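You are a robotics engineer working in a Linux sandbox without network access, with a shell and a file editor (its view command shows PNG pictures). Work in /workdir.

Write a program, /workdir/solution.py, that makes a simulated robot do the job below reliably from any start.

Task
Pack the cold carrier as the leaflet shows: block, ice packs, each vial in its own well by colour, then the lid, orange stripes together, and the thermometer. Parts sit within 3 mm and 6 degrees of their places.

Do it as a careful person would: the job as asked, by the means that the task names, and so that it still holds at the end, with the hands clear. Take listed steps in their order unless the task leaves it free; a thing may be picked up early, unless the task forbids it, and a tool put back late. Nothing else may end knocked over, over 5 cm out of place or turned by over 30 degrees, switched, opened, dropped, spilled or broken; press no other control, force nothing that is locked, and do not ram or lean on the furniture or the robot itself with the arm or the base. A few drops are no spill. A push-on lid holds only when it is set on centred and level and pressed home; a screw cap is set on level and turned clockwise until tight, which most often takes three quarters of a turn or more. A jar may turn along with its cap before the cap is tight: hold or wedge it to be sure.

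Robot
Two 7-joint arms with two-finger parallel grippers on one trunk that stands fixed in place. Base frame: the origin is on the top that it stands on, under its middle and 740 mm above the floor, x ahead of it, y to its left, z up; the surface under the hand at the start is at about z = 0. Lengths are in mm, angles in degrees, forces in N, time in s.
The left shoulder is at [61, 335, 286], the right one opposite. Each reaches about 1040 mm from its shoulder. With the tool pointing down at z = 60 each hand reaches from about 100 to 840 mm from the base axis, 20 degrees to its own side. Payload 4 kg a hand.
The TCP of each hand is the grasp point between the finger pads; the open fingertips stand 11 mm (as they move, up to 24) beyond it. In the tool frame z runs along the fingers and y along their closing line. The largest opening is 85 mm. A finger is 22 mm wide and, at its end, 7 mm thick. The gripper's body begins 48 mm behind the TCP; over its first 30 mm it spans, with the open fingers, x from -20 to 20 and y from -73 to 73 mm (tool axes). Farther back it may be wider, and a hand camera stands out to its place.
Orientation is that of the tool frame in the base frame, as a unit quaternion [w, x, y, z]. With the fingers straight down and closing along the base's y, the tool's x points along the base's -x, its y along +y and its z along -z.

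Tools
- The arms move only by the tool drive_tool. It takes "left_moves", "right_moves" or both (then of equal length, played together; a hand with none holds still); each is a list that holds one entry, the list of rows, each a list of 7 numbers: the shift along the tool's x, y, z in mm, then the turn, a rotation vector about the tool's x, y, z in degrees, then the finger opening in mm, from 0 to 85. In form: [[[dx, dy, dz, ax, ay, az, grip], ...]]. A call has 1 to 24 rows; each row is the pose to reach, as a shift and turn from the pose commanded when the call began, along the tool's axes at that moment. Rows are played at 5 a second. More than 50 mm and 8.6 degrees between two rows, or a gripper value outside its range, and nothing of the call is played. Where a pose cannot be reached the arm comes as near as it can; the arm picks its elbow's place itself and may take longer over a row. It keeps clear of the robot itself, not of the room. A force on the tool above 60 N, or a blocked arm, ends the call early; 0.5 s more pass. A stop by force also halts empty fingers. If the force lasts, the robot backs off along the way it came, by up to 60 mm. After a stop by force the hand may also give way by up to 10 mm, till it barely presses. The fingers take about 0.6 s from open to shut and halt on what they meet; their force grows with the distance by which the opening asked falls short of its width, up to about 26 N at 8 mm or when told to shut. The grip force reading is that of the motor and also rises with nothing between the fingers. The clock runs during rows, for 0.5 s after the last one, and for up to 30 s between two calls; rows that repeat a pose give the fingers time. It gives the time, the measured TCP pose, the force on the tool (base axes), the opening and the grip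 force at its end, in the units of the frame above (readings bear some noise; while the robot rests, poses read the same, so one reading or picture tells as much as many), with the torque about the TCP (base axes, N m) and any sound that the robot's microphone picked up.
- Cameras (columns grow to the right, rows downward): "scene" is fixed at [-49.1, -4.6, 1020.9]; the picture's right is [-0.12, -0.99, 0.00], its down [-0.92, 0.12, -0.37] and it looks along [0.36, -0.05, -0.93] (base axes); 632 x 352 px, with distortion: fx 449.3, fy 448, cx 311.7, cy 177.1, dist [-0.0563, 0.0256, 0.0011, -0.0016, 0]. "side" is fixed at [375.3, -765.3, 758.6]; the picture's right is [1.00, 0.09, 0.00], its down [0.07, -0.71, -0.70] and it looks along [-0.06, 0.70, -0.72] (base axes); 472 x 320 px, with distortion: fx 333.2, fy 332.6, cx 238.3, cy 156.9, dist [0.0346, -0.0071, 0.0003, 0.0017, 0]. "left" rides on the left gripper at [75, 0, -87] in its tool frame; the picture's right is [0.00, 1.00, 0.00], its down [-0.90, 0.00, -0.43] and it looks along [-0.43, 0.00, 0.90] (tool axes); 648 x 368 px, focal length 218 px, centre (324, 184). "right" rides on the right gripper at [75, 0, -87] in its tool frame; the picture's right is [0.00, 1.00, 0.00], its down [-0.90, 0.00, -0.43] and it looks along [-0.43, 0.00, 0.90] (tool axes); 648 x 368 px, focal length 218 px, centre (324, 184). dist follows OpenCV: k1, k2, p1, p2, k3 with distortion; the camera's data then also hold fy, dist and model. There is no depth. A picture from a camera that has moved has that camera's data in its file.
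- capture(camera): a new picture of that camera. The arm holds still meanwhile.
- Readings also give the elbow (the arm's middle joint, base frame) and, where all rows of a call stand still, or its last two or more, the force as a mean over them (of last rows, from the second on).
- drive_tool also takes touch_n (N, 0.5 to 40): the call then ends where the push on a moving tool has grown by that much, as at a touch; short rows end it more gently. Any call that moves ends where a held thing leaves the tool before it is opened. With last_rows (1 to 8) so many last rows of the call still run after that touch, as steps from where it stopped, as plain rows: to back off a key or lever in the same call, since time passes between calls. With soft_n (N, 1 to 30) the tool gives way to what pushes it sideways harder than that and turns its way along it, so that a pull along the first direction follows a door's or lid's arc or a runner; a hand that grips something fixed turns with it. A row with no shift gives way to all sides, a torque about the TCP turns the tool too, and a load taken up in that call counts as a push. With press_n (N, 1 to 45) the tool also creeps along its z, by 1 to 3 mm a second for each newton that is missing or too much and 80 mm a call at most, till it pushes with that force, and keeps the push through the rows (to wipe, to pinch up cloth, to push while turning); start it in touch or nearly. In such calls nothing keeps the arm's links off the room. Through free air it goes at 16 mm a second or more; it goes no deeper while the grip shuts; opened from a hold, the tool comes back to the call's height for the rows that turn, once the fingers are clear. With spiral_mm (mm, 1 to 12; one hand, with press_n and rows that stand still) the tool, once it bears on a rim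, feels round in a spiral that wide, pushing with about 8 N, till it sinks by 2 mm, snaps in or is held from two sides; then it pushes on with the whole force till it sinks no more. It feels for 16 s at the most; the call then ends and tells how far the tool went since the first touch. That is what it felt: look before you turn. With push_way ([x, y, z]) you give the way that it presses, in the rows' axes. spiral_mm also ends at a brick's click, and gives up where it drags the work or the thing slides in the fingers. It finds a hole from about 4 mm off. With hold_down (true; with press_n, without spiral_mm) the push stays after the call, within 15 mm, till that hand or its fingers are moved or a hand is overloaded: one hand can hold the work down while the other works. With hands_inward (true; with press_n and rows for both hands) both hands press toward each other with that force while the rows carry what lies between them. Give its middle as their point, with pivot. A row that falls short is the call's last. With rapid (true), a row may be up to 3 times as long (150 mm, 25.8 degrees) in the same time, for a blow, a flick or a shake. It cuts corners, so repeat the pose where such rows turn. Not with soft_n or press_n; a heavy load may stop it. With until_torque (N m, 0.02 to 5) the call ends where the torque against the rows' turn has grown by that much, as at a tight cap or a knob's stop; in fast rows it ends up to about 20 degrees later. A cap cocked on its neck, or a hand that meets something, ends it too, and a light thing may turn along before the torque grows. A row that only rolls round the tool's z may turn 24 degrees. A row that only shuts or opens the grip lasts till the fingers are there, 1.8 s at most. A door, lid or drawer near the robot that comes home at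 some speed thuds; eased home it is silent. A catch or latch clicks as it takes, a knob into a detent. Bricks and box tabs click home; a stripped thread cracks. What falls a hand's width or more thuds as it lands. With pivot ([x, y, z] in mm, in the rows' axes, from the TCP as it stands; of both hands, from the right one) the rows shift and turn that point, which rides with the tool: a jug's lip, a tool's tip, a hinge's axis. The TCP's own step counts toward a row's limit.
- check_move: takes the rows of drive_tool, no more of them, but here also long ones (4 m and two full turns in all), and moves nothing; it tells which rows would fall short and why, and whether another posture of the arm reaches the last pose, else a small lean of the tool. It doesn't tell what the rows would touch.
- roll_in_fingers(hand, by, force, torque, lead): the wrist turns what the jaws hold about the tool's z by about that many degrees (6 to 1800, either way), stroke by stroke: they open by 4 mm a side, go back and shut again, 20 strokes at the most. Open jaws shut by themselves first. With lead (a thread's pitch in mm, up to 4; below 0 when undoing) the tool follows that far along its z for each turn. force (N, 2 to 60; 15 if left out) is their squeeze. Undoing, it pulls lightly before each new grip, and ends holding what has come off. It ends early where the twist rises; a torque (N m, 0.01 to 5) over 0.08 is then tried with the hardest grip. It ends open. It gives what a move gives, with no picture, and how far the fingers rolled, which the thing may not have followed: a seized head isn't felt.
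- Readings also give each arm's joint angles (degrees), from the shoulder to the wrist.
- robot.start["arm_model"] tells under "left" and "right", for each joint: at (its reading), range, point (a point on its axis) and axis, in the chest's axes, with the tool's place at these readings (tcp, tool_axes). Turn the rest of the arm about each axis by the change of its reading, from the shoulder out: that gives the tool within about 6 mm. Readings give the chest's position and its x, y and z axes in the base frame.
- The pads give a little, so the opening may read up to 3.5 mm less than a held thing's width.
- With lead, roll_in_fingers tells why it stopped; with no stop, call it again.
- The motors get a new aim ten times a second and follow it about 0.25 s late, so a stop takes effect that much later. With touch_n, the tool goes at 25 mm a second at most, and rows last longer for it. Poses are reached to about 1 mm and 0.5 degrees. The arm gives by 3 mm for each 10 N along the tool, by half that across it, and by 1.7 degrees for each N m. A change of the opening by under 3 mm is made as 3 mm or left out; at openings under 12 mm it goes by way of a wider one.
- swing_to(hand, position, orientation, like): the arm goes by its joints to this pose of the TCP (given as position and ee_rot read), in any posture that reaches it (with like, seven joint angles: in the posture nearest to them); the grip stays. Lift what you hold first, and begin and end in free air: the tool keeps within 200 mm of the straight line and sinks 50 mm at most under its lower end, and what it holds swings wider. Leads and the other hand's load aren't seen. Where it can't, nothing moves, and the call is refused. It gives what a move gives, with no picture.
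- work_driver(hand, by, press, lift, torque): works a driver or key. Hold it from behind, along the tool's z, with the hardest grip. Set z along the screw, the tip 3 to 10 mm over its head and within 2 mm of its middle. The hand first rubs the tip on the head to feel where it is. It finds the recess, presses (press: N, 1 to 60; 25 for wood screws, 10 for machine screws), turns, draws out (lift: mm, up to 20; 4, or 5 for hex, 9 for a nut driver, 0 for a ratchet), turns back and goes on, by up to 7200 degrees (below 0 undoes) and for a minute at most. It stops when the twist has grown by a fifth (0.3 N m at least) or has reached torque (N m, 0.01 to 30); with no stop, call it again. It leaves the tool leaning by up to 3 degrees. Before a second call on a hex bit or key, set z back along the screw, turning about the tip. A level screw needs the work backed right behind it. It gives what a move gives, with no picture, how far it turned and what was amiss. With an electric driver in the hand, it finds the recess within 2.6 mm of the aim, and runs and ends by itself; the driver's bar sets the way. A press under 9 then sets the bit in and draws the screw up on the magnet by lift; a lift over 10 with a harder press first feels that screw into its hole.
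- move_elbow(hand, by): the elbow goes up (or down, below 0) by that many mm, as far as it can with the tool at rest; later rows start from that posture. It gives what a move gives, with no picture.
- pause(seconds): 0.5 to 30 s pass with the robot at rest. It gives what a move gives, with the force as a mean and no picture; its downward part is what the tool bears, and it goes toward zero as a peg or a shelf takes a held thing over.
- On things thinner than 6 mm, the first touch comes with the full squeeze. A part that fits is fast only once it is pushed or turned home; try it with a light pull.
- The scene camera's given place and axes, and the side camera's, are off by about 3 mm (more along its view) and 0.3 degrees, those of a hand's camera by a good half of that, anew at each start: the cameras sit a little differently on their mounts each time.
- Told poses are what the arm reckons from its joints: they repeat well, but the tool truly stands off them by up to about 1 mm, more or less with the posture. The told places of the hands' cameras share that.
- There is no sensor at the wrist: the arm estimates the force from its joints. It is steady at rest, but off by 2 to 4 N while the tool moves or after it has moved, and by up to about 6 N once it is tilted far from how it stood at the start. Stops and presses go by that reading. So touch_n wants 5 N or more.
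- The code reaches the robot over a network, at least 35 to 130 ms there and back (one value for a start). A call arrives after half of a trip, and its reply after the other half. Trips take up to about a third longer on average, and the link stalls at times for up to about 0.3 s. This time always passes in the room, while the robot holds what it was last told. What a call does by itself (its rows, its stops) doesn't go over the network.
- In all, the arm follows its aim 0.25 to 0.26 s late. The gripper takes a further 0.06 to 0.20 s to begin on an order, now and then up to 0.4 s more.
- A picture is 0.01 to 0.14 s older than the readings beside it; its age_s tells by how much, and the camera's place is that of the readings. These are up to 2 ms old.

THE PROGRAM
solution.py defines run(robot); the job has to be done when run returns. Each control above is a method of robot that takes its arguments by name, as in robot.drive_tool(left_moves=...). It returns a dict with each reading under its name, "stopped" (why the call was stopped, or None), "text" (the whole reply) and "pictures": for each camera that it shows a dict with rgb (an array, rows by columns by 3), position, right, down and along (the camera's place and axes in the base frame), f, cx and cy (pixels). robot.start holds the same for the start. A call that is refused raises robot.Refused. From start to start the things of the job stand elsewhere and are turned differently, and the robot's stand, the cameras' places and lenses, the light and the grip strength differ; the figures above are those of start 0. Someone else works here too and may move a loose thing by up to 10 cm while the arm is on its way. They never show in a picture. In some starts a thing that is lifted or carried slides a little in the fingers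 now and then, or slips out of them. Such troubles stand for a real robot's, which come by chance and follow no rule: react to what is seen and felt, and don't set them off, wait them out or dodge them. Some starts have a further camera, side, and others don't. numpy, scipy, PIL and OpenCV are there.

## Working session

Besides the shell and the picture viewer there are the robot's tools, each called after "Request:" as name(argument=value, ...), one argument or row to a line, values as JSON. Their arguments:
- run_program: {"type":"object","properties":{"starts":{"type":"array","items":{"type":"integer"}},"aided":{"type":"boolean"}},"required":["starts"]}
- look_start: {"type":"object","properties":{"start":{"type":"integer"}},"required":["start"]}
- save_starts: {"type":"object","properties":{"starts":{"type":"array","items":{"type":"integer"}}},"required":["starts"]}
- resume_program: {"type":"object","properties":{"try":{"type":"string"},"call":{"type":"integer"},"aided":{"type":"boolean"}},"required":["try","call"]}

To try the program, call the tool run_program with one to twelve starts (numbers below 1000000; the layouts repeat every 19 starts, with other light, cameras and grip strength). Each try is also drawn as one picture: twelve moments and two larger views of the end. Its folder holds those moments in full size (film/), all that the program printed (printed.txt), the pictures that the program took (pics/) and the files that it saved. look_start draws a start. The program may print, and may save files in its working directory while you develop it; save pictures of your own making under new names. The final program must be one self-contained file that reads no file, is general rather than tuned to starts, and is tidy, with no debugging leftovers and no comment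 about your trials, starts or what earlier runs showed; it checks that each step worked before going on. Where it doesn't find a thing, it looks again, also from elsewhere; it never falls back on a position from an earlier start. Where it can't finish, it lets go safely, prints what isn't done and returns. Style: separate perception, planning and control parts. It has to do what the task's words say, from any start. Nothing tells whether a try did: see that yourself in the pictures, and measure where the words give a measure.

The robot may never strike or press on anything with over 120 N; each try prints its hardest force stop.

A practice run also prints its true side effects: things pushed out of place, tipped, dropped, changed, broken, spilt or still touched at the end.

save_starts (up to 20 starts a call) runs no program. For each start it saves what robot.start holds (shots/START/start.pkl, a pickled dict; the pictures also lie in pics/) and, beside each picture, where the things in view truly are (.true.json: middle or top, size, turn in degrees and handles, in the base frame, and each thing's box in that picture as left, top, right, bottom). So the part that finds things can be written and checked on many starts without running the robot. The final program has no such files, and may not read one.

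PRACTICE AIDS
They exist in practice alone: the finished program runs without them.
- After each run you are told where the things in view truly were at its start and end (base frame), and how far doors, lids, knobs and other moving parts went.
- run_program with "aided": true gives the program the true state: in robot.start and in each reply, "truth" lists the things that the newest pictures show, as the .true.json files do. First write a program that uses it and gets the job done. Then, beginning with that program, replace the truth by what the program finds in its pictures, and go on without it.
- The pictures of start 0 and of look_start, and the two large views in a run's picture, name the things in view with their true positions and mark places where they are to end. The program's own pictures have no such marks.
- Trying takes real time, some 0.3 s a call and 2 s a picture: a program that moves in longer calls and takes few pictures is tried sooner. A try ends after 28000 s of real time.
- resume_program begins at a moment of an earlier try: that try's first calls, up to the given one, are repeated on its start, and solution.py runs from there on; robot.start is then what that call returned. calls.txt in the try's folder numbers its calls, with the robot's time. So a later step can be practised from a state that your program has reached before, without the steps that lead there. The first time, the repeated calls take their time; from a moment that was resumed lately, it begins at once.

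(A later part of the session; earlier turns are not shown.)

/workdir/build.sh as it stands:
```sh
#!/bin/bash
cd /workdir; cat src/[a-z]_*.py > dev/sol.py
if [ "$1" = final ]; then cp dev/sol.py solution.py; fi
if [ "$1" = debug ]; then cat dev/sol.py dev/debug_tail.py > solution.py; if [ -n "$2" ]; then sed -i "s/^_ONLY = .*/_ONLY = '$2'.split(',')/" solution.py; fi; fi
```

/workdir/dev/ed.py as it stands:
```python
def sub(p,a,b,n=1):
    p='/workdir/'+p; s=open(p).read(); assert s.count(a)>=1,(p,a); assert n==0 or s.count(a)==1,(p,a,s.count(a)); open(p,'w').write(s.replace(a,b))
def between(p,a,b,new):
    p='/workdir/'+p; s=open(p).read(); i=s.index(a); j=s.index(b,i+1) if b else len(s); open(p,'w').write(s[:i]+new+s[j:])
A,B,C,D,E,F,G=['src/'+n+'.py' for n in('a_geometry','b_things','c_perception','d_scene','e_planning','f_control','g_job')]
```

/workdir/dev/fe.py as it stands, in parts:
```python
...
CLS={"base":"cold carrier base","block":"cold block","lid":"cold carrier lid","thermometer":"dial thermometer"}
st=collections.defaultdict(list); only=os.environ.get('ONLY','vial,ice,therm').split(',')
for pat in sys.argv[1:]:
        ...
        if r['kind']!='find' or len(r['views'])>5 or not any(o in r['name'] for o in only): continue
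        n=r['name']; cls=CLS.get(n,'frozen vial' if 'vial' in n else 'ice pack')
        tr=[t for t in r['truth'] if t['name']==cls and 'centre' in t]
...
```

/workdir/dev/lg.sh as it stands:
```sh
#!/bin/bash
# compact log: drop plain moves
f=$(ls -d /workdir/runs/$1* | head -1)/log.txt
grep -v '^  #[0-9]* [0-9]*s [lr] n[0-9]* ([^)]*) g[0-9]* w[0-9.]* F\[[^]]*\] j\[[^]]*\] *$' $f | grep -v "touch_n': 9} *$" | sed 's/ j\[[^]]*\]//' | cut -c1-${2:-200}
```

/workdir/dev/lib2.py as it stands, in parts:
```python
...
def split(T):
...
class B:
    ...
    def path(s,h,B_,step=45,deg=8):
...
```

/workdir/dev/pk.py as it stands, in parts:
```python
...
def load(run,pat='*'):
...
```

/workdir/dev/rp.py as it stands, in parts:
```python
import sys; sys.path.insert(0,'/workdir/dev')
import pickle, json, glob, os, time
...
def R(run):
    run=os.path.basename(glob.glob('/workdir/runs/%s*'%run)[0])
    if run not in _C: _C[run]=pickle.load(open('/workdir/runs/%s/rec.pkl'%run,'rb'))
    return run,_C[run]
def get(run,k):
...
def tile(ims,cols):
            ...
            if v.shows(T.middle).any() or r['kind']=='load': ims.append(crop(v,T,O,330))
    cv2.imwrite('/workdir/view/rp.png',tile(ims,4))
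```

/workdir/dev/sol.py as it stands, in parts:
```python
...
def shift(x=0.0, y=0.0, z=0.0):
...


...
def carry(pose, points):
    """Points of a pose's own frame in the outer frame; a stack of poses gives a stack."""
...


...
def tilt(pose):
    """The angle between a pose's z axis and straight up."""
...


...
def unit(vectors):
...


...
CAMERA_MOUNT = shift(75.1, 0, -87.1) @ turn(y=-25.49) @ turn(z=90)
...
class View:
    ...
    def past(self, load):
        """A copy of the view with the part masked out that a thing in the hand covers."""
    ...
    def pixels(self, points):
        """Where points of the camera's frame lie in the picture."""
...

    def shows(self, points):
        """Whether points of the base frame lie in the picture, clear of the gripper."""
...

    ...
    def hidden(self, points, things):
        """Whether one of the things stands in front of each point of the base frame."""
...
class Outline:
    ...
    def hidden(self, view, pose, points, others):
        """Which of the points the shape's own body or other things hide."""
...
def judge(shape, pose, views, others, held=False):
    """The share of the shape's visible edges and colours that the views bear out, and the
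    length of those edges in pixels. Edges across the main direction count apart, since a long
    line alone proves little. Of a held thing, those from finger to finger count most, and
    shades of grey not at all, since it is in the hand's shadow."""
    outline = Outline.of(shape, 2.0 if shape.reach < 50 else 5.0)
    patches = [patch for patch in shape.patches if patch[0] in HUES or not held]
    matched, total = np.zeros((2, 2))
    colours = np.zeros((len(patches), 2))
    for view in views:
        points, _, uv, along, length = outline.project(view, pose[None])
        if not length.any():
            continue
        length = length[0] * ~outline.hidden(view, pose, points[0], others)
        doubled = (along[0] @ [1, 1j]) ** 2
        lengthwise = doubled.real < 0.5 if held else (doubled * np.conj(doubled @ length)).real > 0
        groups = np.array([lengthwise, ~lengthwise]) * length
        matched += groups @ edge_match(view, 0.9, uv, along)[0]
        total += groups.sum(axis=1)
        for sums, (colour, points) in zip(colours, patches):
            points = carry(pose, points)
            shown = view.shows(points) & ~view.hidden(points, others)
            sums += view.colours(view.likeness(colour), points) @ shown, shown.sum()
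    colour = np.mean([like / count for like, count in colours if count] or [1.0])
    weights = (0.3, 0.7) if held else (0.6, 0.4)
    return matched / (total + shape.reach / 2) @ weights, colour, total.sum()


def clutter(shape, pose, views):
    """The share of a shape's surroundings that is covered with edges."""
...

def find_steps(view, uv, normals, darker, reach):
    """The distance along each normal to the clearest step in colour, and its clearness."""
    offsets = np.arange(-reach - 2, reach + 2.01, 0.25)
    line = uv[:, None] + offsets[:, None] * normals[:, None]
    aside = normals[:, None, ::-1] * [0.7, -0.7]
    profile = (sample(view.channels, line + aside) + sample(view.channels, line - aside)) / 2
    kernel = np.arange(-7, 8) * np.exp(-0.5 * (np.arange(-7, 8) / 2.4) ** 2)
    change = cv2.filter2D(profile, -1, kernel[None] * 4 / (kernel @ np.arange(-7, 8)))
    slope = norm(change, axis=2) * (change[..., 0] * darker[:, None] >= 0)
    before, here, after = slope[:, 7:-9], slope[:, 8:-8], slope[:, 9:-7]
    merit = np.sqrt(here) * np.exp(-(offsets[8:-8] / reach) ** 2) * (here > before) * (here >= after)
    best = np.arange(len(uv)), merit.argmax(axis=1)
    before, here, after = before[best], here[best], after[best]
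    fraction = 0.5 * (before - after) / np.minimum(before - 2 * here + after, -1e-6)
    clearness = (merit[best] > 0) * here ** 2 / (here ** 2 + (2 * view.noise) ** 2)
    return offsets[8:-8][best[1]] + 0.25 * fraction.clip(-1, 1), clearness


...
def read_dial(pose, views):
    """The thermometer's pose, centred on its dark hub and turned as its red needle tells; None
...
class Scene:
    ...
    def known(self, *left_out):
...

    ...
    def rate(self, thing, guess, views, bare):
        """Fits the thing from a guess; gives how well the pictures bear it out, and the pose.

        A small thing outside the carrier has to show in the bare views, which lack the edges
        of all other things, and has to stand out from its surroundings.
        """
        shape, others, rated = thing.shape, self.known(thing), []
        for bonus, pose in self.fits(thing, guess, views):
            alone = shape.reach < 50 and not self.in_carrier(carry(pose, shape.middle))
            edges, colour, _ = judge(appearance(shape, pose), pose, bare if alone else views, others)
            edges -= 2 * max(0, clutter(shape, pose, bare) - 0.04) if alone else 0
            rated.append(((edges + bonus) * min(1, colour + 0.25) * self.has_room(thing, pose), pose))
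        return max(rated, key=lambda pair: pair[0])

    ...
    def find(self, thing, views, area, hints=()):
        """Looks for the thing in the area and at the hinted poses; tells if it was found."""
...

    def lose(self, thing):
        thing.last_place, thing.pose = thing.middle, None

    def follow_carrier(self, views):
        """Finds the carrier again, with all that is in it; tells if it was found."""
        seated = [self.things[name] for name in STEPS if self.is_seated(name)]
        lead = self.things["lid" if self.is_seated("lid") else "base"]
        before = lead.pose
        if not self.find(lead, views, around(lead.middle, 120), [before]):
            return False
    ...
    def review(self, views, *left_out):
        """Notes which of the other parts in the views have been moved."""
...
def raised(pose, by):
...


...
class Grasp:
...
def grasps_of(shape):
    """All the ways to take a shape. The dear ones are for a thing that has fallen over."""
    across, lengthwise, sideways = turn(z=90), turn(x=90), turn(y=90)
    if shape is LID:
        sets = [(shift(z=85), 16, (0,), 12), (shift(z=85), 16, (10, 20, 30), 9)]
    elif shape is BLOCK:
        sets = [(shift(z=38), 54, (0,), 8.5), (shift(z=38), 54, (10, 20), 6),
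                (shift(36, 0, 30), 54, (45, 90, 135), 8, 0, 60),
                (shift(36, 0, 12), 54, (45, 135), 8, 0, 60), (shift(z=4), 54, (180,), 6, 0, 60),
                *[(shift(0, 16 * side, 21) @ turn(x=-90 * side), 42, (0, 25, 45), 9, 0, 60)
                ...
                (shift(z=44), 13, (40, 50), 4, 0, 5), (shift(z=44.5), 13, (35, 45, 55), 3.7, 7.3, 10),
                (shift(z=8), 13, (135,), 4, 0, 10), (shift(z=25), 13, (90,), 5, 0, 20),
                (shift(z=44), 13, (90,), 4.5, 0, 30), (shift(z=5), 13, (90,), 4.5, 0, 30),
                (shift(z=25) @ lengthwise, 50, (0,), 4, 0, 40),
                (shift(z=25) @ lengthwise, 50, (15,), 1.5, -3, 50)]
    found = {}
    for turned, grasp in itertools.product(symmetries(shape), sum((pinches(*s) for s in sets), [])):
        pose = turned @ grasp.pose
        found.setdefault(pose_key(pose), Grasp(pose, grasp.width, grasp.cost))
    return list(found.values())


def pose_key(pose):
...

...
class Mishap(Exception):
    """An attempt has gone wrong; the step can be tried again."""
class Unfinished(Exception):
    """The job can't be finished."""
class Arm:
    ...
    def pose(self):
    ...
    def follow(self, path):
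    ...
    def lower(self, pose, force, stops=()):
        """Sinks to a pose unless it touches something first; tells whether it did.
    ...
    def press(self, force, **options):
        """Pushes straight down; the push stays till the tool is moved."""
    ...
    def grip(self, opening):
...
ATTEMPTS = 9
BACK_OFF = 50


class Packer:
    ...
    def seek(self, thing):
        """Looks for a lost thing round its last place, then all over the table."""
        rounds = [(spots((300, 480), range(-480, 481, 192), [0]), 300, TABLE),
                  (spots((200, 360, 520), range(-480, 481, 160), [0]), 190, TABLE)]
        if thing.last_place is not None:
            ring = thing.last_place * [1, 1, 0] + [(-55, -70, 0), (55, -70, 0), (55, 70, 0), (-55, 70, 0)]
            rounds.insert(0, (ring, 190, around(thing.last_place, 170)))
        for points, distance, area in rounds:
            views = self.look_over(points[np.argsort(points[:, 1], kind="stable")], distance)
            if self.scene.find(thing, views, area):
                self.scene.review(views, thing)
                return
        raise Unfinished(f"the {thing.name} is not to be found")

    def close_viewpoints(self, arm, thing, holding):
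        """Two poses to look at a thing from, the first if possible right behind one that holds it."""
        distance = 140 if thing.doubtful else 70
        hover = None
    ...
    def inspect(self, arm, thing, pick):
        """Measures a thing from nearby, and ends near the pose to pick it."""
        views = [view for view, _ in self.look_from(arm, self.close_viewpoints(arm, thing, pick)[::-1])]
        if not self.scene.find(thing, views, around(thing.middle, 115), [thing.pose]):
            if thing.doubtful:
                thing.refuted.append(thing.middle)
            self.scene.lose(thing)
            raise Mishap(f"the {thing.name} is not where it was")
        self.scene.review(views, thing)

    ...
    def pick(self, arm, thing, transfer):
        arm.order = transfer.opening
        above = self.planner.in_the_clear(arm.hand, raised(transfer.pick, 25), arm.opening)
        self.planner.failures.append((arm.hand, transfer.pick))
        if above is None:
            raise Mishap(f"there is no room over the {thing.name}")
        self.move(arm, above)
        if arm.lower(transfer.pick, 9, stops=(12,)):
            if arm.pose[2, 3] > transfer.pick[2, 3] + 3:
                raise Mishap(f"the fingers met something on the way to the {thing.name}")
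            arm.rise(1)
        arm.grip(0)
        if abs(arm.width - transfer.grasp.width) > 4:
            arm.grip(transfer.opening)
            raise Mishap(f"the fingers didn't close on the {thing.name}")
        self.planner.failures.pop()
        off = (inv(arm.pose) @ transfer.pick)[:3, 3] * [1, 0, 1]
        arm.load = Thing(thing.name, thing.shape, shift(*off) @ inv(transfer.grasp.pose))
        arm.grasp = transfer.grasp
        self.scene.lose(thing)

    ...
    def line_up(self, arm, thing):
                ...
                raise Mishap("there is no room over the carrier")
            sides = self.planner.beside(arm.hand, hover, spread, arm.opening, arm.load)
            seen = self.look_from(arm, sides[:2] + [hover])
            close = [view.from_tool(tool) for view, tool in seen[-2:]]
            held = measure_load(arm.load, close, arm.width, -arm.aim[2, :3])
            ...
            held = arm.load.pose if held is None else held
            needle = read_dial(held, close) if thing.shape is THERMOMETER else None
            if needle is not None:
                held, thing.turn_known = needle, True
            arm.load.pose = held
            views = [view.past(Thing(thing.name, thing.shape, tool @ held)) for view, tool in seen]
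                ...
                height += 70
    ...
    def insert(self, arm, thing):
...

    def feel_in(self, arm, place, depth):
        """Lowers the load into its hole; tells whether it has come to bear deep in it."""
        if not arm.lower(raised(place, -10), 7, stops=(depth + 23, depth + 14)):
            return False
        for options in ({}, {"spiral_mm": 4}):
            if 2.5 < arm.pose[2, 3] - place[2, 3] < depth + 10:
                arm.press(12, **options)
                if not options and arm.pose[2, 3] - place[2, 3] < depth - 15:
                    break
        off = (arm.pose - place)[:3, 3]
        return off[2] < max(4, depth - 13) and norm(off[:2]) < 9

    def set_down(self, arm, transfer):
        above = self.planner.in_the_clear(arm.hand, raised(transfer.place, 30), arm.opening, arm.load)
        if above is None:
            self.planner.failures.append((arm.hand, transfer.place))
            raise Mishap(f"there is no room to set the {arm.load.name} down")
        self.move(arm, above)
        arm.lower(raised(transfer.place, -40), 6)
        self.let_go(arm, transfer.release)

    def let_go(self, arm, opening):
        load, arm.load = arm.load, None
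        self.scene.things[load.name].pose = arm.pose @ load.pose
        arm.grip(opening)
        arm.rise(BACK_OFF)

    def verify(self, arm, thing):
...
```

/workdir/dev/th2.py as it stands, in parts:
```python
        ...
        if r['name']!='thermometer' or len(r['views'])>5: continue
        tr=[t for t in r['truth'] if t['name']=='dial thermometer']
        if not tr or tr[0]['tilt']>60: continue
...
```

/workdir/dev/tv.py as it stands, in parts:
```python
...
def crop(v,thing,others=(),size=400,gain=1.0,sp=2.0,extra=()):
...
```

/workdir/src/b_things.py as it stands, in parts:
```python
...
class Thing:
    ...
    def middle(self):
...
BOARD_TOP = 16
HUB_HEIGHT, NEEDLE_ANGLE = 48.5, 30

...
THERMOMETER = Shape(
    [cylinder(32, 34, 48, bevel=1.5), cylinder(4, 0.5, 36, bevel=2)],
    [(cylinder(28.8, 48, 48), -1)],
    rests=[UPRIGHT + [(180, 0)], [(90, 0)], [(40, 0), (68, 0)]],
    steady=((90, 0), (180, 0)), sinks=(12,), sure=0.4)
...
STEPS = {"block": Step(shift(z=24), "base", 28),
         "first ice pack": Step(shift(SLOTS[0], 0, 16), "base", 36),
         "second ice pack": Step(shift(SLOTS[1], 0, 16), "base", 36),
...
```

```bash
cd /workdir/dev && export OMP_NUM_THREADS=1 OPENBLAS_NUM_THREADS=1 && cat > /tmp/e3.py <<'EOF'
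import sys; sys.path.insert(0,'/workdir/dev')
from ed import *
sub(B,'48.5, 30','48.5, 31.2')
sub(G,'''            needle = read_dial(held, close) if thing.shape is THERMOMETER else None
            if needle is not None:
                held, thing.turn_known = needle, True
''','''            dial = read_dial(held, close) if thing.shape is THERMOMETER else None
            if dial is not None:
                held[:3, :3], thing.turn_known = dial[:3, :3], True
''')
EOF
python /tmp/e3.py && (cd .. && ./build.sh) && cat > fa.py <<'EOF'
"""Best true and best false score of close area finds of small things; false = with the true thing masked."""
from rp import *
import collections
CLS={"dial thermometer":24,"frozen vial":25,"ice pack":33}
st=collections.defaultdict(list); only=os.environ.get('ONLY','vial,ice,therm').split(',')
for pat in sys.argv[1:]:
  for d in sorted(glob.glob('/workdir/runs/%s*'%pat)):
    if not os.path.exists(d+'/rec.pkl'): continue
    run,rec=R(os.path.basename(d))
    for k,r in enumerate(rec):
        if r['kind']!='find' or len(r['views'])>5 or not r['area'] or not any(o in r['name'] for o in only): continue
        n=r['name']; r,V,S=get(run,k); th=S.things[n]
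        ok=S.find(th,V,r['area'],r['hints']); sc,p=max(S.rated,key=lambda q:q[0]); m=carry(p,th.shape.middle)
        # as if it were elsewhere: mask it and search again
        T=Thing(n,th.shape,p); W=[v.past(T) for v in V]; th.refuted=[m]
        try:
            S.find(th,W,r['area']); f,q=max(S.rated,key=lambda q:q[0])
        except Exception as e: print(run,k,'EXC',repr(e)); continue
        key=n.split()[-1] if 'white' not in n else 'white'
        st[key].append((sc,f))
        if f>0.28 or sc<0.45: print(run[:3],run[9:],k,n,'%.2f false %.2f'%(sc,f),carry(q,th.shape.middle).round(),'t%.0f'%tilt(q),flush=True)
for c,e in st.items(): e=np.array(e); print(c,len(e),'true pct',np.percentile(e[:,0],[0,10,50]).round(2),'false',np.percentile(e[:,1],[50,90,100]).round(2))
EOF
ONLY=therm,white python fa.py 016 017 > /tmp/a.txt & ONLY=therm,white python fa.py 018 > /tmp/b.txt; wait; cat /tmp/a.txt /tmp/b.txt
```

```text
016 2 40 white vial 0.55 false 0.45 [ 314. -113.   12.] t112
016 2 65 thermometer 0.53 false 0.29 [ 470. -213.   36.] t78
016 2 66 thermometer 0.56 false 0.30 [ 447. -181.   31.] t90
016 2 67 thermometer 0.66 false 0.36 [ 478. -174.   22.] t63
016 2 75 thermometer 0.38 false 0.19 [ 455. -161.   31.] t90
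016 2 76 thermometer 0.49 false 0.30 [ 458. -171.   19.] t0
016 3 68 thermometer 0.55 false 0.29 [ 477. -379.   31.] t90
016 3 69 thermometer 0.53 false 0.33 [324. 139.  38.] t73
017 10 40 white vial 0.65 false 0.33 [ 360. -170.   25.] t174
017 10 65 thermometer 0.68 false 0.30 [ 454. -143.   48.] t90
017 11 73 thermometer 0.54 false 0.29 [ 466. -398.   30.] t90
017 11 74 thermometer 0.64 false 0.32 [ 471. -607.   26.] t90
017 12 40 white vial 0.62 false 0.30 [ 354. -186.   25.] t144
017 12 42 white vial 0.70 false 0.28 [346.  47.  26.] t180
017 12 44 white vial 0.71 false 0.29 [348.  46.  26.] t180
017 12 46 white vial 0.66 false 0.31 [409.  88.  26.] t180
017 12 48 white vial 0.69 false 0.29 [346.  48.  26.] t180
017 12 50 white vial 0.71 false 0.28 [348.  48.  26.] t180
017 12 52 white vial 0.69 false 0.29 [348.  45.  26.] t180
017 12 56 white vial 0.70 false 0.28 [347.  47.  27.] t90
017 13 66 thermometer 0.92 false 0.29 [ 558. -265.   16.] t90
017 4 42 white vial 0.45 false 0.16 [ 335. -417.   26.] t62
017 4 44 white vial 0.48 false 0.44 [245. 115.  13.] t83
017 4 53 white vial 0.55 false 0.29 [319. -93.  75.] t120
017 4 78 thermometer 0.85 false 0.30 [ 549. -315.   16.] t90
017 9 66 thermometer 0.57 false 0.36 [ 367. -386.   27.] t180
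017 9 72 thermometer 0.74 false 0.40 [218. 127.  27.] t54
white 23 true pct [0.45 0.5  0.68] false [0.28 0.33 0.45]
thermometer 21 true pct [0.38 0.51 0.57] false [0.29 0.36 0.4 ]
018 88 44 white vial 0.69 false 0.34 [ 350. -183.   26.] t168
018 88 74 thermometer 0.59 false 0.33 [ 463. -188.   28.] t180
018 88 79 thermometer 0.41 false 0.22 [433. 124.  15.] t90
018 90 40 white vial 0.53 false 0.34 [203. -34.  21.] t151
018 90 71 thermometer 0.68 false 0.37 [ 30. 323.  15.] t90
018 92 71 thermometer 0.54 false 0.30 [ 452. -397.   21.] t61
018 93 40 white vial 0.63 false 0.34 [ 250. -380.   25.] t170
018 93 64 thermometer 0.88 false 0.30 [ 456. -280.   15.] t90
018 94 40 white vial 0.64 false 0.28 [226. -25.  26.] t180
018 94 64 thermometer 0.61 false 0.58 [713. -37.  19.] t94
018 94 65 thermometer 0.60 false 0.33 [ 333. -454.   20.] t104
018 94 73 thermometer 0.60 false 0.43 [370. 242. 126.] t90
018 94 74 thermometer 0.58 false 0.30 [301. 339.  15.] t52
018 96 40 white vial 0.65 false 0.32 [ 355. -185.   23.] t148
white 6 true pct [0.53 0.58 0.64] false [0.33 0.34 0.34]
thermometer 16 true pct [0.41 0.56 0.61] false [0.28 0.4  0.58]
```

```bash
cd /workdir/dev && export OMP_NUM_THREADS=1 OPENBLAS_NUM_THREADS=1 && cat > /tmp/e4.py <<'EOF'
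import sys; sys.path.insert(0,'/workdir/dev')
from ed import *
sub(C,'''        doubled = (along[0] @ [1, 1j]) ** 2
''','''        cell = np.unique(np.round(uv[0] / 3) @ [1, 1j], return_inverse=True)[1]
        length *= np.minimum(1, np.maximum(length, 4.5) / (np.bincount(cell, length)[cell] + 1e-6))
        doubled = (along[0] @ [1, 1j]) ** 2
''')
sub(C,'''length of those edges in pixels. Edges across the main direction count apart, since a long
    line alone proves little. Of a held thing, those from finger to finger count most, and
    shades of grey not at all, since it is in the hand's shadow."""''','''length of those edges in pixels. Edges that fall on each other count once, and those across
    the main direction count apart, since a long line alone proves little. Of a held thing, those
    from finger to finger count most, and shades of grey not at all, since it is in the hand's
    shadow."""''')
EOF
python /tmp/e4.py && (cd .. && ./build.sh) && cat > fv.py <<'EOF'
"""Shows the best false find with the true thing masked: fv.py run:k ..."""
from rp import *
ims=[]
for a in sys.argv[1:]:
    run,k=a.split(':'); r,V,S=get(run,int(k)); n=r['name']; th=S.things[n]
    S.find(th,V,r['area'],r['hints']); sc,p=max(S.rated,key=lambda q:q[0])
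    W=[v.past(Thing(n,th.shape,p)) for v in V]; th.refuted=[carry(p,th.shape.middle)]
    S.find(th,W,r['area']); f,q=max(S.rated,key=lambda q:q[0]); T=Thing(n,th.shape,q); O=S.known(th)
    print(a,'%.2f false %.2f'%(sc,f),T.middle.round(),'t%.0f'%tilt(q),np.round(judge(th.shape,q,W,O),2),np.round(judge(th.shape,p,V,O),2),[bool(v.shows(T.middle)[0]) for v in W])
    ims+=[crop(v,T,O,260) for v in V[-2:]]
cv2.imwrite('/workdir/view/rp.png',tile(ims,4))
EOF
python fv.py 018_start94:64 018_start94:73 018_start90:71 016_start2:40 017_start4:44 017_start9:72 017_start9:66 016_start2:67
```

```text
018_start94:64 0.63 false 0.54 [713. -37.  19.] t94 [  0.54   1.   170.69] [  0.49   1.   386.64] [True, True]
018_start94:73 0.59 false 0.29 [370. 242. 126.] t90 [  0.21   1.   106.57] [4.1000e-01 1.0000e+00 4.8132e+02] [True, False]
018_start90:71 0.67 false 0.31 [ 30. 323.  15.] t90 [2.7000e-01 1.0000e+00 3.5838e+02] [4.5000e-01 1.0000e+00 4.7221e+02] [True, True]
016_start2:40 0.55 false 0.45 [ 314. -113.   12.] t112 [ 0.45  1.   53.05] [  0.52   1.   216.91] [True, True]
017_start4:44 0.48 false 0.44 [245. 115.  13.] t83 [  0.44   0.91 136.09] [  0.43   1.   284.54] [True, True]
017_start9:72 0.72 false 0.39 [218. 127.  27.] t54 [ 0.39  1.   89.37] [  0.49   1.   466.21] [False, True]
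017_start9:66 0.59 false 0.36 [ 367. -386.   27.] t180 [ 0.28  1.   91.71] [  0.45   1.   400.05] [False, False]
016_start2:67 0.64 false 0.35 [ 478. -174.   22.] t63 [3.5000e-01 1.0000e+00 3.8941e+02] [  0.51   1.   475.47] [True, True]
```

View /workdir/view/rp.png

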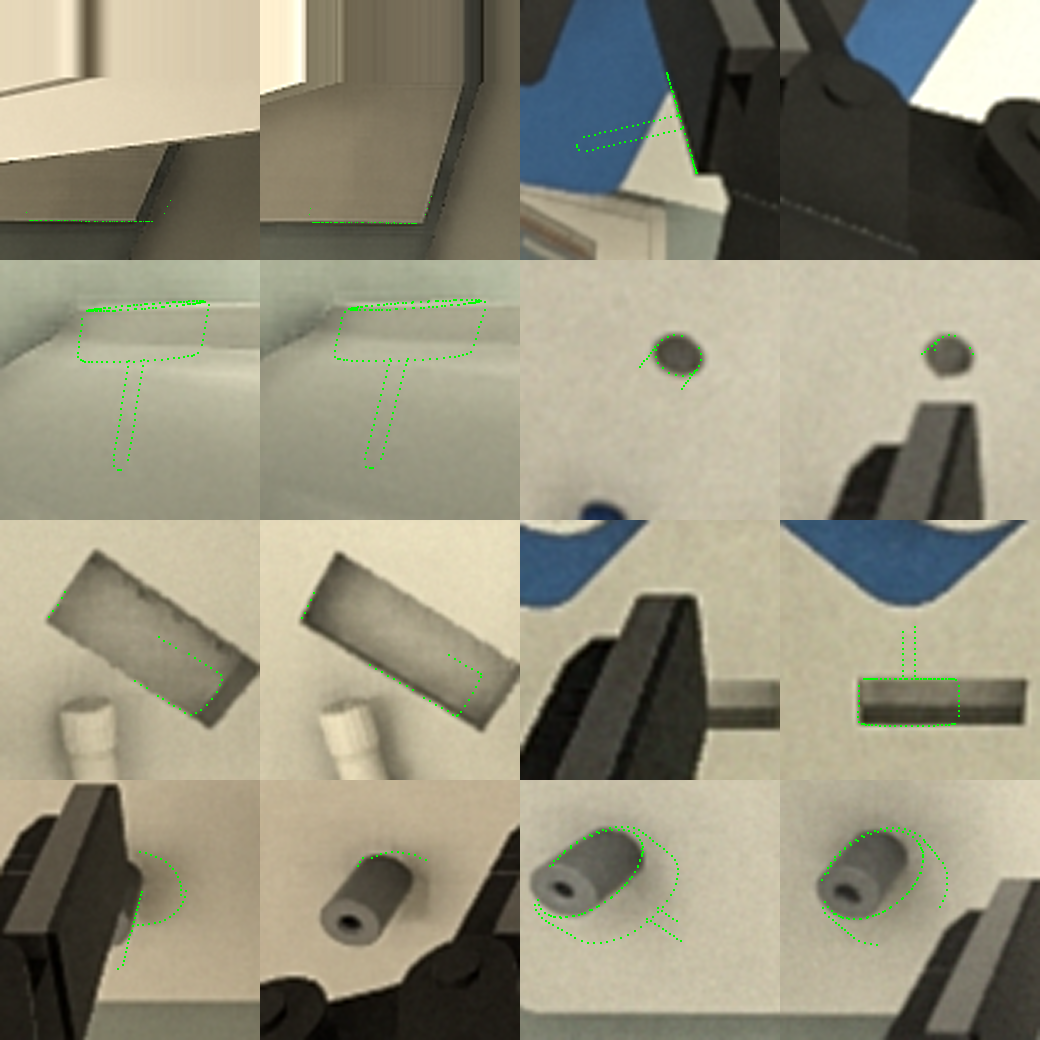

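```bash
cd /workdir/dev && export OMP_NUM_THREADS=1 OPENBLAS_NUM_THREADS=1 && cat > /tmp/e5.py <<'EOF'
import sys; sys.path.insert(0,'/workdir/dev')
from ed import *
sub(C,'''def find_steps(''','''def exposure(shape, pose, views, others):
    """The largest share of a shape that one of the views shows."""
    skin = carry(pose, shape.skin)
    shown = [(view, skin[view.shows(skin)]) for view in views]
    return max([(~view.hidden(points, others)).sum() for view, points in shown if len(points)],
               default=0) / len(skin)


def find_steps(''')
sub(D,'''            edges -= 2 * max(0, clutter(shape, pose, bare) - 0.04) if alone else 0
''','''            if alone:
                edges -= 2 * max(0, clutter(shape, pose, bare) - 0.04)
                edges *= min(1, exposure(shape, pose, views, others) / 0.6)
''')
sub(D,'''        of all other things, and has to stand out from its surroundings.''','''        of all other things; it has to stand out from its surroundings and be mostly in sight.''')
sub(D,'''    def lose(self, thing):
        thing.last_place, thing.pose = thing.middle, None
''','''    def lose(self, thing):
        thing.last_place, thing.pose = thing.middle, None

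    def refute(self, thing):
        """Notes that a thing is not where it seemed to be."""
        if thing.doubtful:
            thing.refuted.append(thing.middle)
        self.lose(thing)
''')
sub(G,'''            if thing.doubtful:
                thing.refuted.append(thing.middle)
            self.scene.lose(thing)
''','''            self.scene.refute(thing)
''')
sub(G,'''                self.scene.review(views, thing)
                return
        raise Unfinished(f"the {thing.name} is not to be found")
''','''                self.scene.review(views, thing)
                return
        if not thing.refuted:
            raise Unfinished(f"the {thing.name} is not to be found")
        thing.refuted.clear()
        raise Mishap(f"the {thing.name} has been overlooked")
''')
sub(G,'''        if abs(arm.width - transfer.grasp.width) > 4:
            arm.grip(transfer.opening)
''','''        if abs(arm.width - transfer.grasp.width) > 4:
            if thing.doubtful:
                self.scene.refute(thing)
            arm.grip(transfer.opening)
''')
EOF
python /tmp/e5.py && (cd .. && ./build.sh) ; ONLY=therm,white python fa.py 016 017 > /tmp/a.txt & ONLY=therm,white python fa.py 018 > /tmp/b.txt; wait; cat /tmp/a.txt /tmp/b.txt | grep -v 'false 0.2'; cat s3.py | head -40
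```

```text
016 2 40 white vial 0.55 false 0.30 [ 314. -113.   12.] t112
016 2 67 thermometer 0.64 false 0.34 [ 478. -174.   22.] t63
016 2 75 thermometer 0.39 false 0.19 [ 455. -161.   31.] t90
016 2 76 thermometer 0.49 false 0.30 [ 458. -171.   19.] t0
017 10 40 white vial 0.65 false 0.32 [ 361. -172.   30.] t180
017 12 40 white vial 0.61 false 0.30 [ 354. -186.   25.] t144
017 12 46 white vial 0.66 false 0.31 [409.  88.  26.] t180
017 12 48 white vial 0.69 false 0.30 [341.  51.  21.] t90
017 4 44 white vial 0.48 false 0.41 [245. 123.  20.] t90
017 9 72 thermometer 0.72 false 0.39 [218. 127.  27.] t54
white 23 true pct [0.45 0.5  0.68] false [0.28 0.31 0.41]
thermometer 21 true pct [0.39 0.52 0.59] false [0.26 0.3  0.39]
018 88 44 white vial 0.69 false 0.34 [ 368. -182.   24.] t149
018 88 79 thermometer 0.40 false 0.17 [470. 107.  24.] t180
018 90 40 white vial 0.52 false 0.31 [203. -34.  21.] t151
018 90 71 thermometer 0.67 false 0.31 [ 30. 323.  15.] t90
018 93 40 white vial 0.62 false 0.32 [ 193. -383.   26.] t138
018 94 64 thermometer 0.63 false 0.42 [707. -63.  23.] t49
018 96 40 white vial 0.65 false 0.33 [ 355. -185.   23.] t148
white 6 true pct [0.52 0.57 0.64] false [0.32 0.33 0.34]
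thermometer 16 true pct [0.4  0.56 0.62] false [0.24 0.3  0.42]
import sys; sys.path.insert(0,'/workdir/dev')
from cache import *
def tkey(name,D,m):
    if 'board' in name: ks=['vb','ib']
    elif 'ice' in name: ks=['ice0','ice1']
    else: ks=[{'leaflet':'leaf','thermometer':'th'}.get(name,name.split()[0])]
    return min(ks,key=lambda q:norm(m[:2]-D[q]['centre'][:2]))
def err(th,pose,D):
    m=carry(pose,th.shape.middle)
    if th.shape is LEAFLET: m=carry(pose,np.array([0,0,0.]))+[97,0,0]
    k=tkey(th.name,D,m); return norm((m-D[k]['centre'])[:2 if th.shape.reach>150 else 3]),k
if __name__=='__main__':
  idx=eval(sys.argv[1])
  for s in map(int,sys.argv[2:]):
    V,D=gv(s,idx); S=Scene(); out=[]; t0=time.time()
    for th in S.missing():
        t=time.time(); ok=S.find(th,V,TABLE)
        R=[(sc,err(th,p,D)[0]) for sc,p in S.rated]; tr=max([sc for sc,e in R if e<6] or [0]); fa=max([sc for sc,e in R if e>=12] or [0])
        if ok and th.shape is BOARD: S._tell_boards_apart(V)
        e,k=err(th,th.pose,D) if ok else (99,'')
        a=wrap(heading(th.pose[:,0])-D[k]['yaw']) if ok else 0
        bad=e>4 or (ok and k!='leaf' and abs(tilt(th.pose)-D[k]['tilt'])>8) or (k in('base','lid') and abs(a)>5)
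        bz=''
        out.append(bz+'%s%s %.0f/%.0f%s(%.0fs)'%('**' if bad else '',k or th.name,tr*100,fa*100,' e%.0f t%.0f'%(e,tilt(th.pose)) if bad and ok else '',time.time()-t))
    vb=[t for t in S.known() if t.shape is VIAL_BOARD]
    print(s,'%.0fs'%(time.time()-t0),'VB',vb and (err(vb[0],vb[0].pose,D)[1],round(wrap(heading(vb[0].pose[:,0])-D['vb']['yaw']))),' '.join(out),flush=True)
    pickle.dump({n:(t.pose,t.shape is VIAL_BOARD) for n,t in S.things.items()},open('/workdir/view/scene%d.pkl'%s,'wb'))
```

```bash
cd /workdir/dev && ./lg.sh 017_start4 175 | grep -A26 'load\[45\]'; echo; ./lg.sh 018_start88 175 | grep -A14 'load\[75\]'; echo;  ./lg.sh 016_start3 175 | grep -A9 'load\[70\]'; echo; ./lg.sh 016_start2 175 | grep -A34 'load\[78\]'
```

```text
load[45] kept 0.32 slid 0.39 foot moved [12.1 -0.2  9.5] turn [-0.  20.2 -0. ] [362.1,-70.9,119.5 t20.5 y101.2] err(3.1,-6.9,4.5) true t2 y-127.0 0.1s
find[46] base ok 0.55/0.37 hint 0.55 [326.2,-76.9,26.6 t0.4 y-3.9] err(1.2,0.1,0.6) true t0 y-4.0  0.8s
block [325.8,-77.3,45.8 t0.4 y-4.1] err(0.8,-0.3,0.8) true t0 y176.0 vs seat 0.71 0.15
load[47] kept 0.42 slid 0.51 foot moved [-4.3  0.   6.2] turn [ 0. -0.  0.] [360.5,-65.5,109.4 t0.4 y100.9] err(2.5,-8.5,-5.6) true t19 y-128.0 0.2s
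find[48] base ok 0.60/0.41 hint 0.60 [326.1,-77.8,26.3 t0.4 y-3.6] err(1.1,-0.8,0.3) true t0 y-4.0  0.9s
block [325.7,-77.8,46.5 t0.4 y-4.0] err(0.7,-0.8,1.5) true t0 y176.0 vs seat 1.11 0.39
load[49] kept 0.48 slid 0.48 foot moved [-0.   0.1  0.1] turn [ 0.  -0.1  0. ] [360.9,-66.1,117.3 t0.4 y176.1] err(8.9,-0.1,-5.7) true t19 y-53.0 0.2s
find[50] base ok 0.65/0.46 hint 0.65 [325.7,-77.3,26.8 t0.3 y-3.8] err(0.7,-0.3,0.8) true t0 y-4.0  0.8s
block [325.7,-77.4,46.3 t0.3 y-3.8] err(0.7,-0.4,1.3) true t0 y176.0 vs seat 0.48 0.03
   place (342.3,-64.3,103.7 l35 y176)
  #268 394s r n5 (342.4,-64.3,143.2 l35 y176) g0 w13.2 F[-2, -1, 1] {'touch_n': 7}
  #269 395s r n5 (342.0,-64.3,133.7 l35 y176) g0 w13.2 F[-2, 2, 1] {'touch_n': 7}
  #270 397s r n15 (342.5,-64.1,122.2 l35 y176) g0 w13.2 F[-1, 1, 2] {'touch_n': 7} STOP row 6 (right hand): touch
  #271 399s r n6 (343.2,-64.3,121.2 l36 y176) g0 w13.2 F[1, 2, 12] {'press_n': 12}
  #272 412s r n6 (357.0,-63.8,92.7 l29 y175) g0 w12.9 F[-1, 0, 3] {'press_n': 12, 'spiral_mm': 4} STOP row 6 (right hand): it sank and bears again, or is held from two sides {
== let_go right 
== verify right white vial
find[51] base ok 0.60/0.31 hint 0.60 [326.2,-78.0,26.5 t0.3 y-3.5] err(1.2,-1.0,0.5) true t0 y-4.0  0.7s
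find[52] white vial NOT FOUND 0.22/0.00 hint 0.22 [370.6,-62.5,51.8 t11.6 y177.0] err(13.6,-0.5,-20.2) true t89 y-92.0  0.1s
find[53] white vial ok 0.55/0.39 hint 0.22 [360.0,-62.6,72.8 t90.0 y-1.7] err(3.0,-0.6,0.8) true t89 y-92.0  2.3s
== carry_out white vial
== inspect right white vial 
find[54] white vial ok 0.64/0.19 hint 0.64 [358.5,-62.3,72.6 t90.0 y176.6] err(1.5,-0.3,0.6) true t89 y-92.0  1.4s
== pick right white vial c186 pick(383.6,-53.2,90.8 l45 y-23) place(356.9,-45.4,90.7 l55 y-78) o35/27
== insert right white vial
load[55] kept 0.12 slid 0.13 foot moved [ 1.3 -0.6  1.2] turn [ 0.  -0.1 -0. ] [360.3,-66.4,115.3 t0.2 y131.5] err(0.3,0.6,0.3) true t3 y-121.0 0.2s
find[56] base ok 0.42/0.28 hint 0.42 [326.0,-77.1,25.9 t0.4 y-4.0] err(1.0,-0.1,-0.1) true t0 y-4.0  0.8s

load[75] kept 0.46 slid 0.46 foot moved [-3.3  0.3 -1.2] turn [-0. -5. -0.] [369.9,154.6,161.2 t4.9 y176.5] err(-2.1,-0.4,0.2) true t4 y166.0 0.1s
find[76] lid ok 0.77/0.25 hint 0.77 [428.7,187.3,89.2 t0.0 y176.6] err(-0.3,0.3,0.2) true t0 y177.0  0.9s
   place (364.5,156.8,142.6 l25 y-179)
  #380 512s r n5 (364.9,156.6,190.7 l25 y-179) g0 w31.5 F[-1, -1, -1] {'touch_n': 7}
  #381 513s r n5 (364.9,157.0,181.0 l25 y-179) g0 w31.5 F[-1, -1, 2] {'touch_n': 7}
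  #382 515s r n18 (364.8,157.5,174.8 l25 y-179) g0 w31.5 F[1, -2, 1] {'touch_n': 7} STOP row 6 (right hand): touch
  #383 517s r n6 (365.1,158.2,174.7 l25 y-179) g0 w31.5 F[-1, -1, 12] {'press_n': 12}
  #384 532s r n6 (369.1,157.1,148.7 l26 y-178) g0 w31.2 F[-2, 0, 0] {'press_n': 12, 'spiral_mm': 4} STOP row 6 (right hand): it sank and bears again, or is held from two sides
== let_go right 
== verify right thermometer
find[77] lid ok 0.72/0.37 hint 0.72 [429.2,187.5,89.0 t0.0 y176.6] err(0.2,-0.5,0.0) true t0 y177.0  1.4s
find[78] thermometer NOT FOUND 0.10/0.00 hint 0.10 [373.6,159.8,103.1 t0.0 y178.1] err(-18.4,1.8,-19.9) true t66 y142.0  0.1s
find[79] thermometer ok 0.41/0.39 hint 0.10 [392.5,153.3,122.1 t69.1 y8.5] err(0.5,-4.7,-0.9) true t66 y142.0  3.0s
== carry_out thermometer
== inspect left thermometer 

load[70] kept 0.43 slid 0.47 foot moved [ 4.4  0.4 -4.2] turn [-0.   7.1  0. ] [379.1,-27.4,161.1 t6.9 y-38.4] err(1.1,-1.4,-0.9) true t1 y-144.0 0.1s
find[71] lid ok 0.73/0.16 hint 0.73 [324.4,-65.3,89.2 t0.1 y6.4] err(-0.6,-0.3,0.2) true t0 y6.0  0.9s
   place (389.2,-35.0,136.6 l62 y141)
  #429 606s r n5 (389.2,-35.1,183.9 l62 y141) g0 w31.6 F[0, -3, -1] {'touch_n': 7}
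  #430 608s r n4 (389.1,-34.6,175.4 l62 y141) g0 w31.6 F[-1, -3, 0] {'touch_n': 7}
  #431 609s r n18 (389.1,-35.0,168.2 l62 y141) g0 w31.6 F[-1, -4, 2] {'touch_n': 7} STOP row 5 (right hand): touch
  #432 611s r n6 (389.5,-35.2,167.9 l62 y142) g0 w31.6 F[-2, -4, 12] {'press_n': 12}
  #433 617s r n6 (388.8,-34.9,134.7 l60 y142) g0 w31.6 F[-2, -3, 0] {'press_n': 12, 'spiral_mm': 4} STOP row 6 (right hand): it sank and bears again, or is held from two sides
== let_go right 
== verify right thermometer

load[78] kept 0.43 slid 0.43 foot moved [ 2.4  0.1 -0.9] turn [ 0.   2.5 -0. ] [478.3,226.6,160.1 t2.6 y118.5] err(0.3,-1.4,-0.9) true t2 y-170.0 0.1s
find[79] lid ok 0.70/0.30 hint 0.70 [421.9,192.7,87.7 t0.1 y-1.8] err(-0.1,-0.3,-1.3) true t0 y-2.0  0.9s
load[80] kept 0.38 slid 0.38 foot moved [ 0.1 -0.2 -0.1] turn [ 0.   0.1 -0. ] [478.1,225.1,161.7 t0.3 y88.2] err(0.1,-0.9,-1.3) true t3 y160.0 0.1s
find[81] lid ok 0.74/0.22 hint 0.74 [421.9,192.9,87.9 t0.1 y-1.7] err(-0.1,-0.1,-1.1) true t0 y-2.0  1.0s
load[82] kept 0.40 slid 0.40 foot moved [-0.1 -0.3 -0.1] turn [ 0.   0.1 -0. ] [478.7,225.6,162.2 t0.1 y58.2] err(-0.3,-1.4,-0.8) true t3 y130.0 0.1s
find[83] lid ok 0.74/0.25 hint 0.74 [422.0,192.6,88.0 t0.1 y-1.7] err(0.0,-0.4,-1.0) true t0 y-2.0  1.0s
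   place (487.5,238.0,136.9 l58 y-122)
  #477 681s l n6 (487.8,238.0,185.4 l58 y-122) g0 w32.0 F[0, 1, 7] {'touch_n': 7}
  #478 682s l n5 (487.5,238.8,176.2 l58 y-122) g0 w32.0 F[1, 0, 4] {'touch_n': 7}
  #479 686s l n18 (487.1,238.2,136.6 l57 y-121) g0 w31.6 F[2, -1, 4] {'touch_n': 7} STOP row 17 (left hand): touch
== let_go left 
== verify left thermometer
find[84] lid ok 0.73/0.10 hint 0.73 [422.2,193.7,88.1 t0.1 y-1.3] err(0.2,-0.3,-0.9) true t0 y-1.0  0.7s
find[85] thermometer ok 0.62/0.00 hint 0.62 [479.6,226.3,102.1 t0.0 y58.5] err(-0.4,-0.7,0.1) true t0 y131.0  0.1s
== leave 
```

```bash
cd /workdir/dev && export OMP_NUM_THREADS=1 OPENBLAS_NUM_THREADS=1 && cat > /tmp/e6.py <<'EOF'
import sys; sys.path.insert(0,'/workdir/dev')
from ed import *
sub(E,'''        found.setdefault(pose_key(pose), Grasp(pose, grasp.width, grasp.cost))
''','''        end_on = shape.round and abs(unit((pose @ CAMERA_MOUNT)[:3, 3] - shape.middle)[2]) > 0.88
        found.setdefault(pose_key(pose), Grasp(pose, grasp.width, grasp.cost + 30 * end_on))
''')
sub(E,'''    """All the ways to take a shape. The dear ones are for a thing that has fallen over."""''',
'''    """All the ways to take a shape. The dear ones are for a thing that has fallen over, or leave
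    the camera looking at a round thing end on, which hides how it leans in the fingers."""''')
between(G,'    def feel_in(','    def set_down(','''    def feel_in(self, arm, place, depth):
        """Lowers the load into its hole; tells whether it has come to bear deep in it.

        A round thing would swivel in the fingers if it were dragged, so it hops in search of its
        hole; the others slide round in a spiral.
        """
        def height():
            return arm.pose[2, 3] - place[2, 3]

        if not arm.lower(raised(place, -10), 7, stops=(depth + 23, depth + 14)):
            return False
        if arm.load.shape.round:
            for hop in HOPS:
                if depth - 10 < height() < depth + 10:
                    aside = shift(*hop @ np.array([np.cross(place[:3, 1], [0, 0, 1]), place[:3, 1]]))
                    arm.follow([raised(arm.aim, 8), aside @ raised(place, height() + 8)])
                    if not arm.lower(aside @ raised(place, -10), 7):
                        return False
            if 2.5 < height() < depth - 10:
                arm.press(12)
        elif 2.5 < height() < depth + 10:
            arm.press(12)
            if height() > max(2.5, depth - 15):
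                arm.press(12, spiral_mm=4)
        return height() < max(4, depth - 13) and norm((arm.pose - place)[:2, 3]) < 9

''')
sub(G,'''BACK_OFF = 50
''','''BACK_OFF = 50
HOPS = np.array([(3.5, 0), (-3.5, 0), (7, 0), (-7, 0), (0, 2), (0, -2)])  # across, along the pinch
''')
EOF
python /tmp/e6.py && (cd .. && ./build.sh) && (python mock.py "[0]" "range(59,69)" > /tmp/a.txt 2>&1 & python mock.py "[0]" "range(69,78)" > /tmp/b.txt 2>&1; wait; cut -c1-200 /tmp/a.txt /tmp/b.txt)
```

```text
59 2 seed 0 ok calls 221 rows 1502 pics 83 swings 0 20s
60 3 seed 0 ok calls 226 rows 1555 pics 83 swings 0 18s
61 4 seed 0 ok calls 202 rows 1356 pics 77 swings 0 5s
62 5 seed 0 ok calls 200 rows 1297 pics 77 swings 0 7s
63 6 seed 0 ok calls 200 rows 1282 pics 77 swings 0 6s
64 7 seed 0 ok calls 201 rows 1300 pics 77 swings 0 5s
65 8 seed 0 ok calls 198 rows 1276 pics 77 swings 0 6s
66 9 seed 0 ok calls 231 rows 1677 pics 82 swings 0 16s
67 10 seed 0 ok calls 225 rows 1533 pics 83 swings 0 16s
68 11 seed 0 ok calls 225 rows 1487 pics 83 swings 0 16s
69 12 seed 0 ok calls 199 rows 1302 pics 77 swings 0 7s
70 13 seed 0 ok calls 206 rows 1352 pics 80 swings 0 7s
71 14 seed 0 ok calls 203 rows 1360 pics 77 swings 0 9s
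72 15 seed 0 ok calls 200 rows 1278 pics 77 swings 0 6s
73 16 seed 0 ok calls 226 rows 1541 pics 83 swings 0 19s
74 17 seed 0 ok calls 202 rows 1323 pics 77 swings 0 5s
75 18 seed 0 ok calls 222 rows 1487 pics 83 swings 0 17s
76 0 seed 0 ok calls 200 rows 1307 pics 77 swings 0 6s
77 1 seed 0 ok calls 197 rows 1247 pics 77 swings 0 5s
```

```bash
cd /workdir && ./build.sh debug
```

```text
(no output)
```

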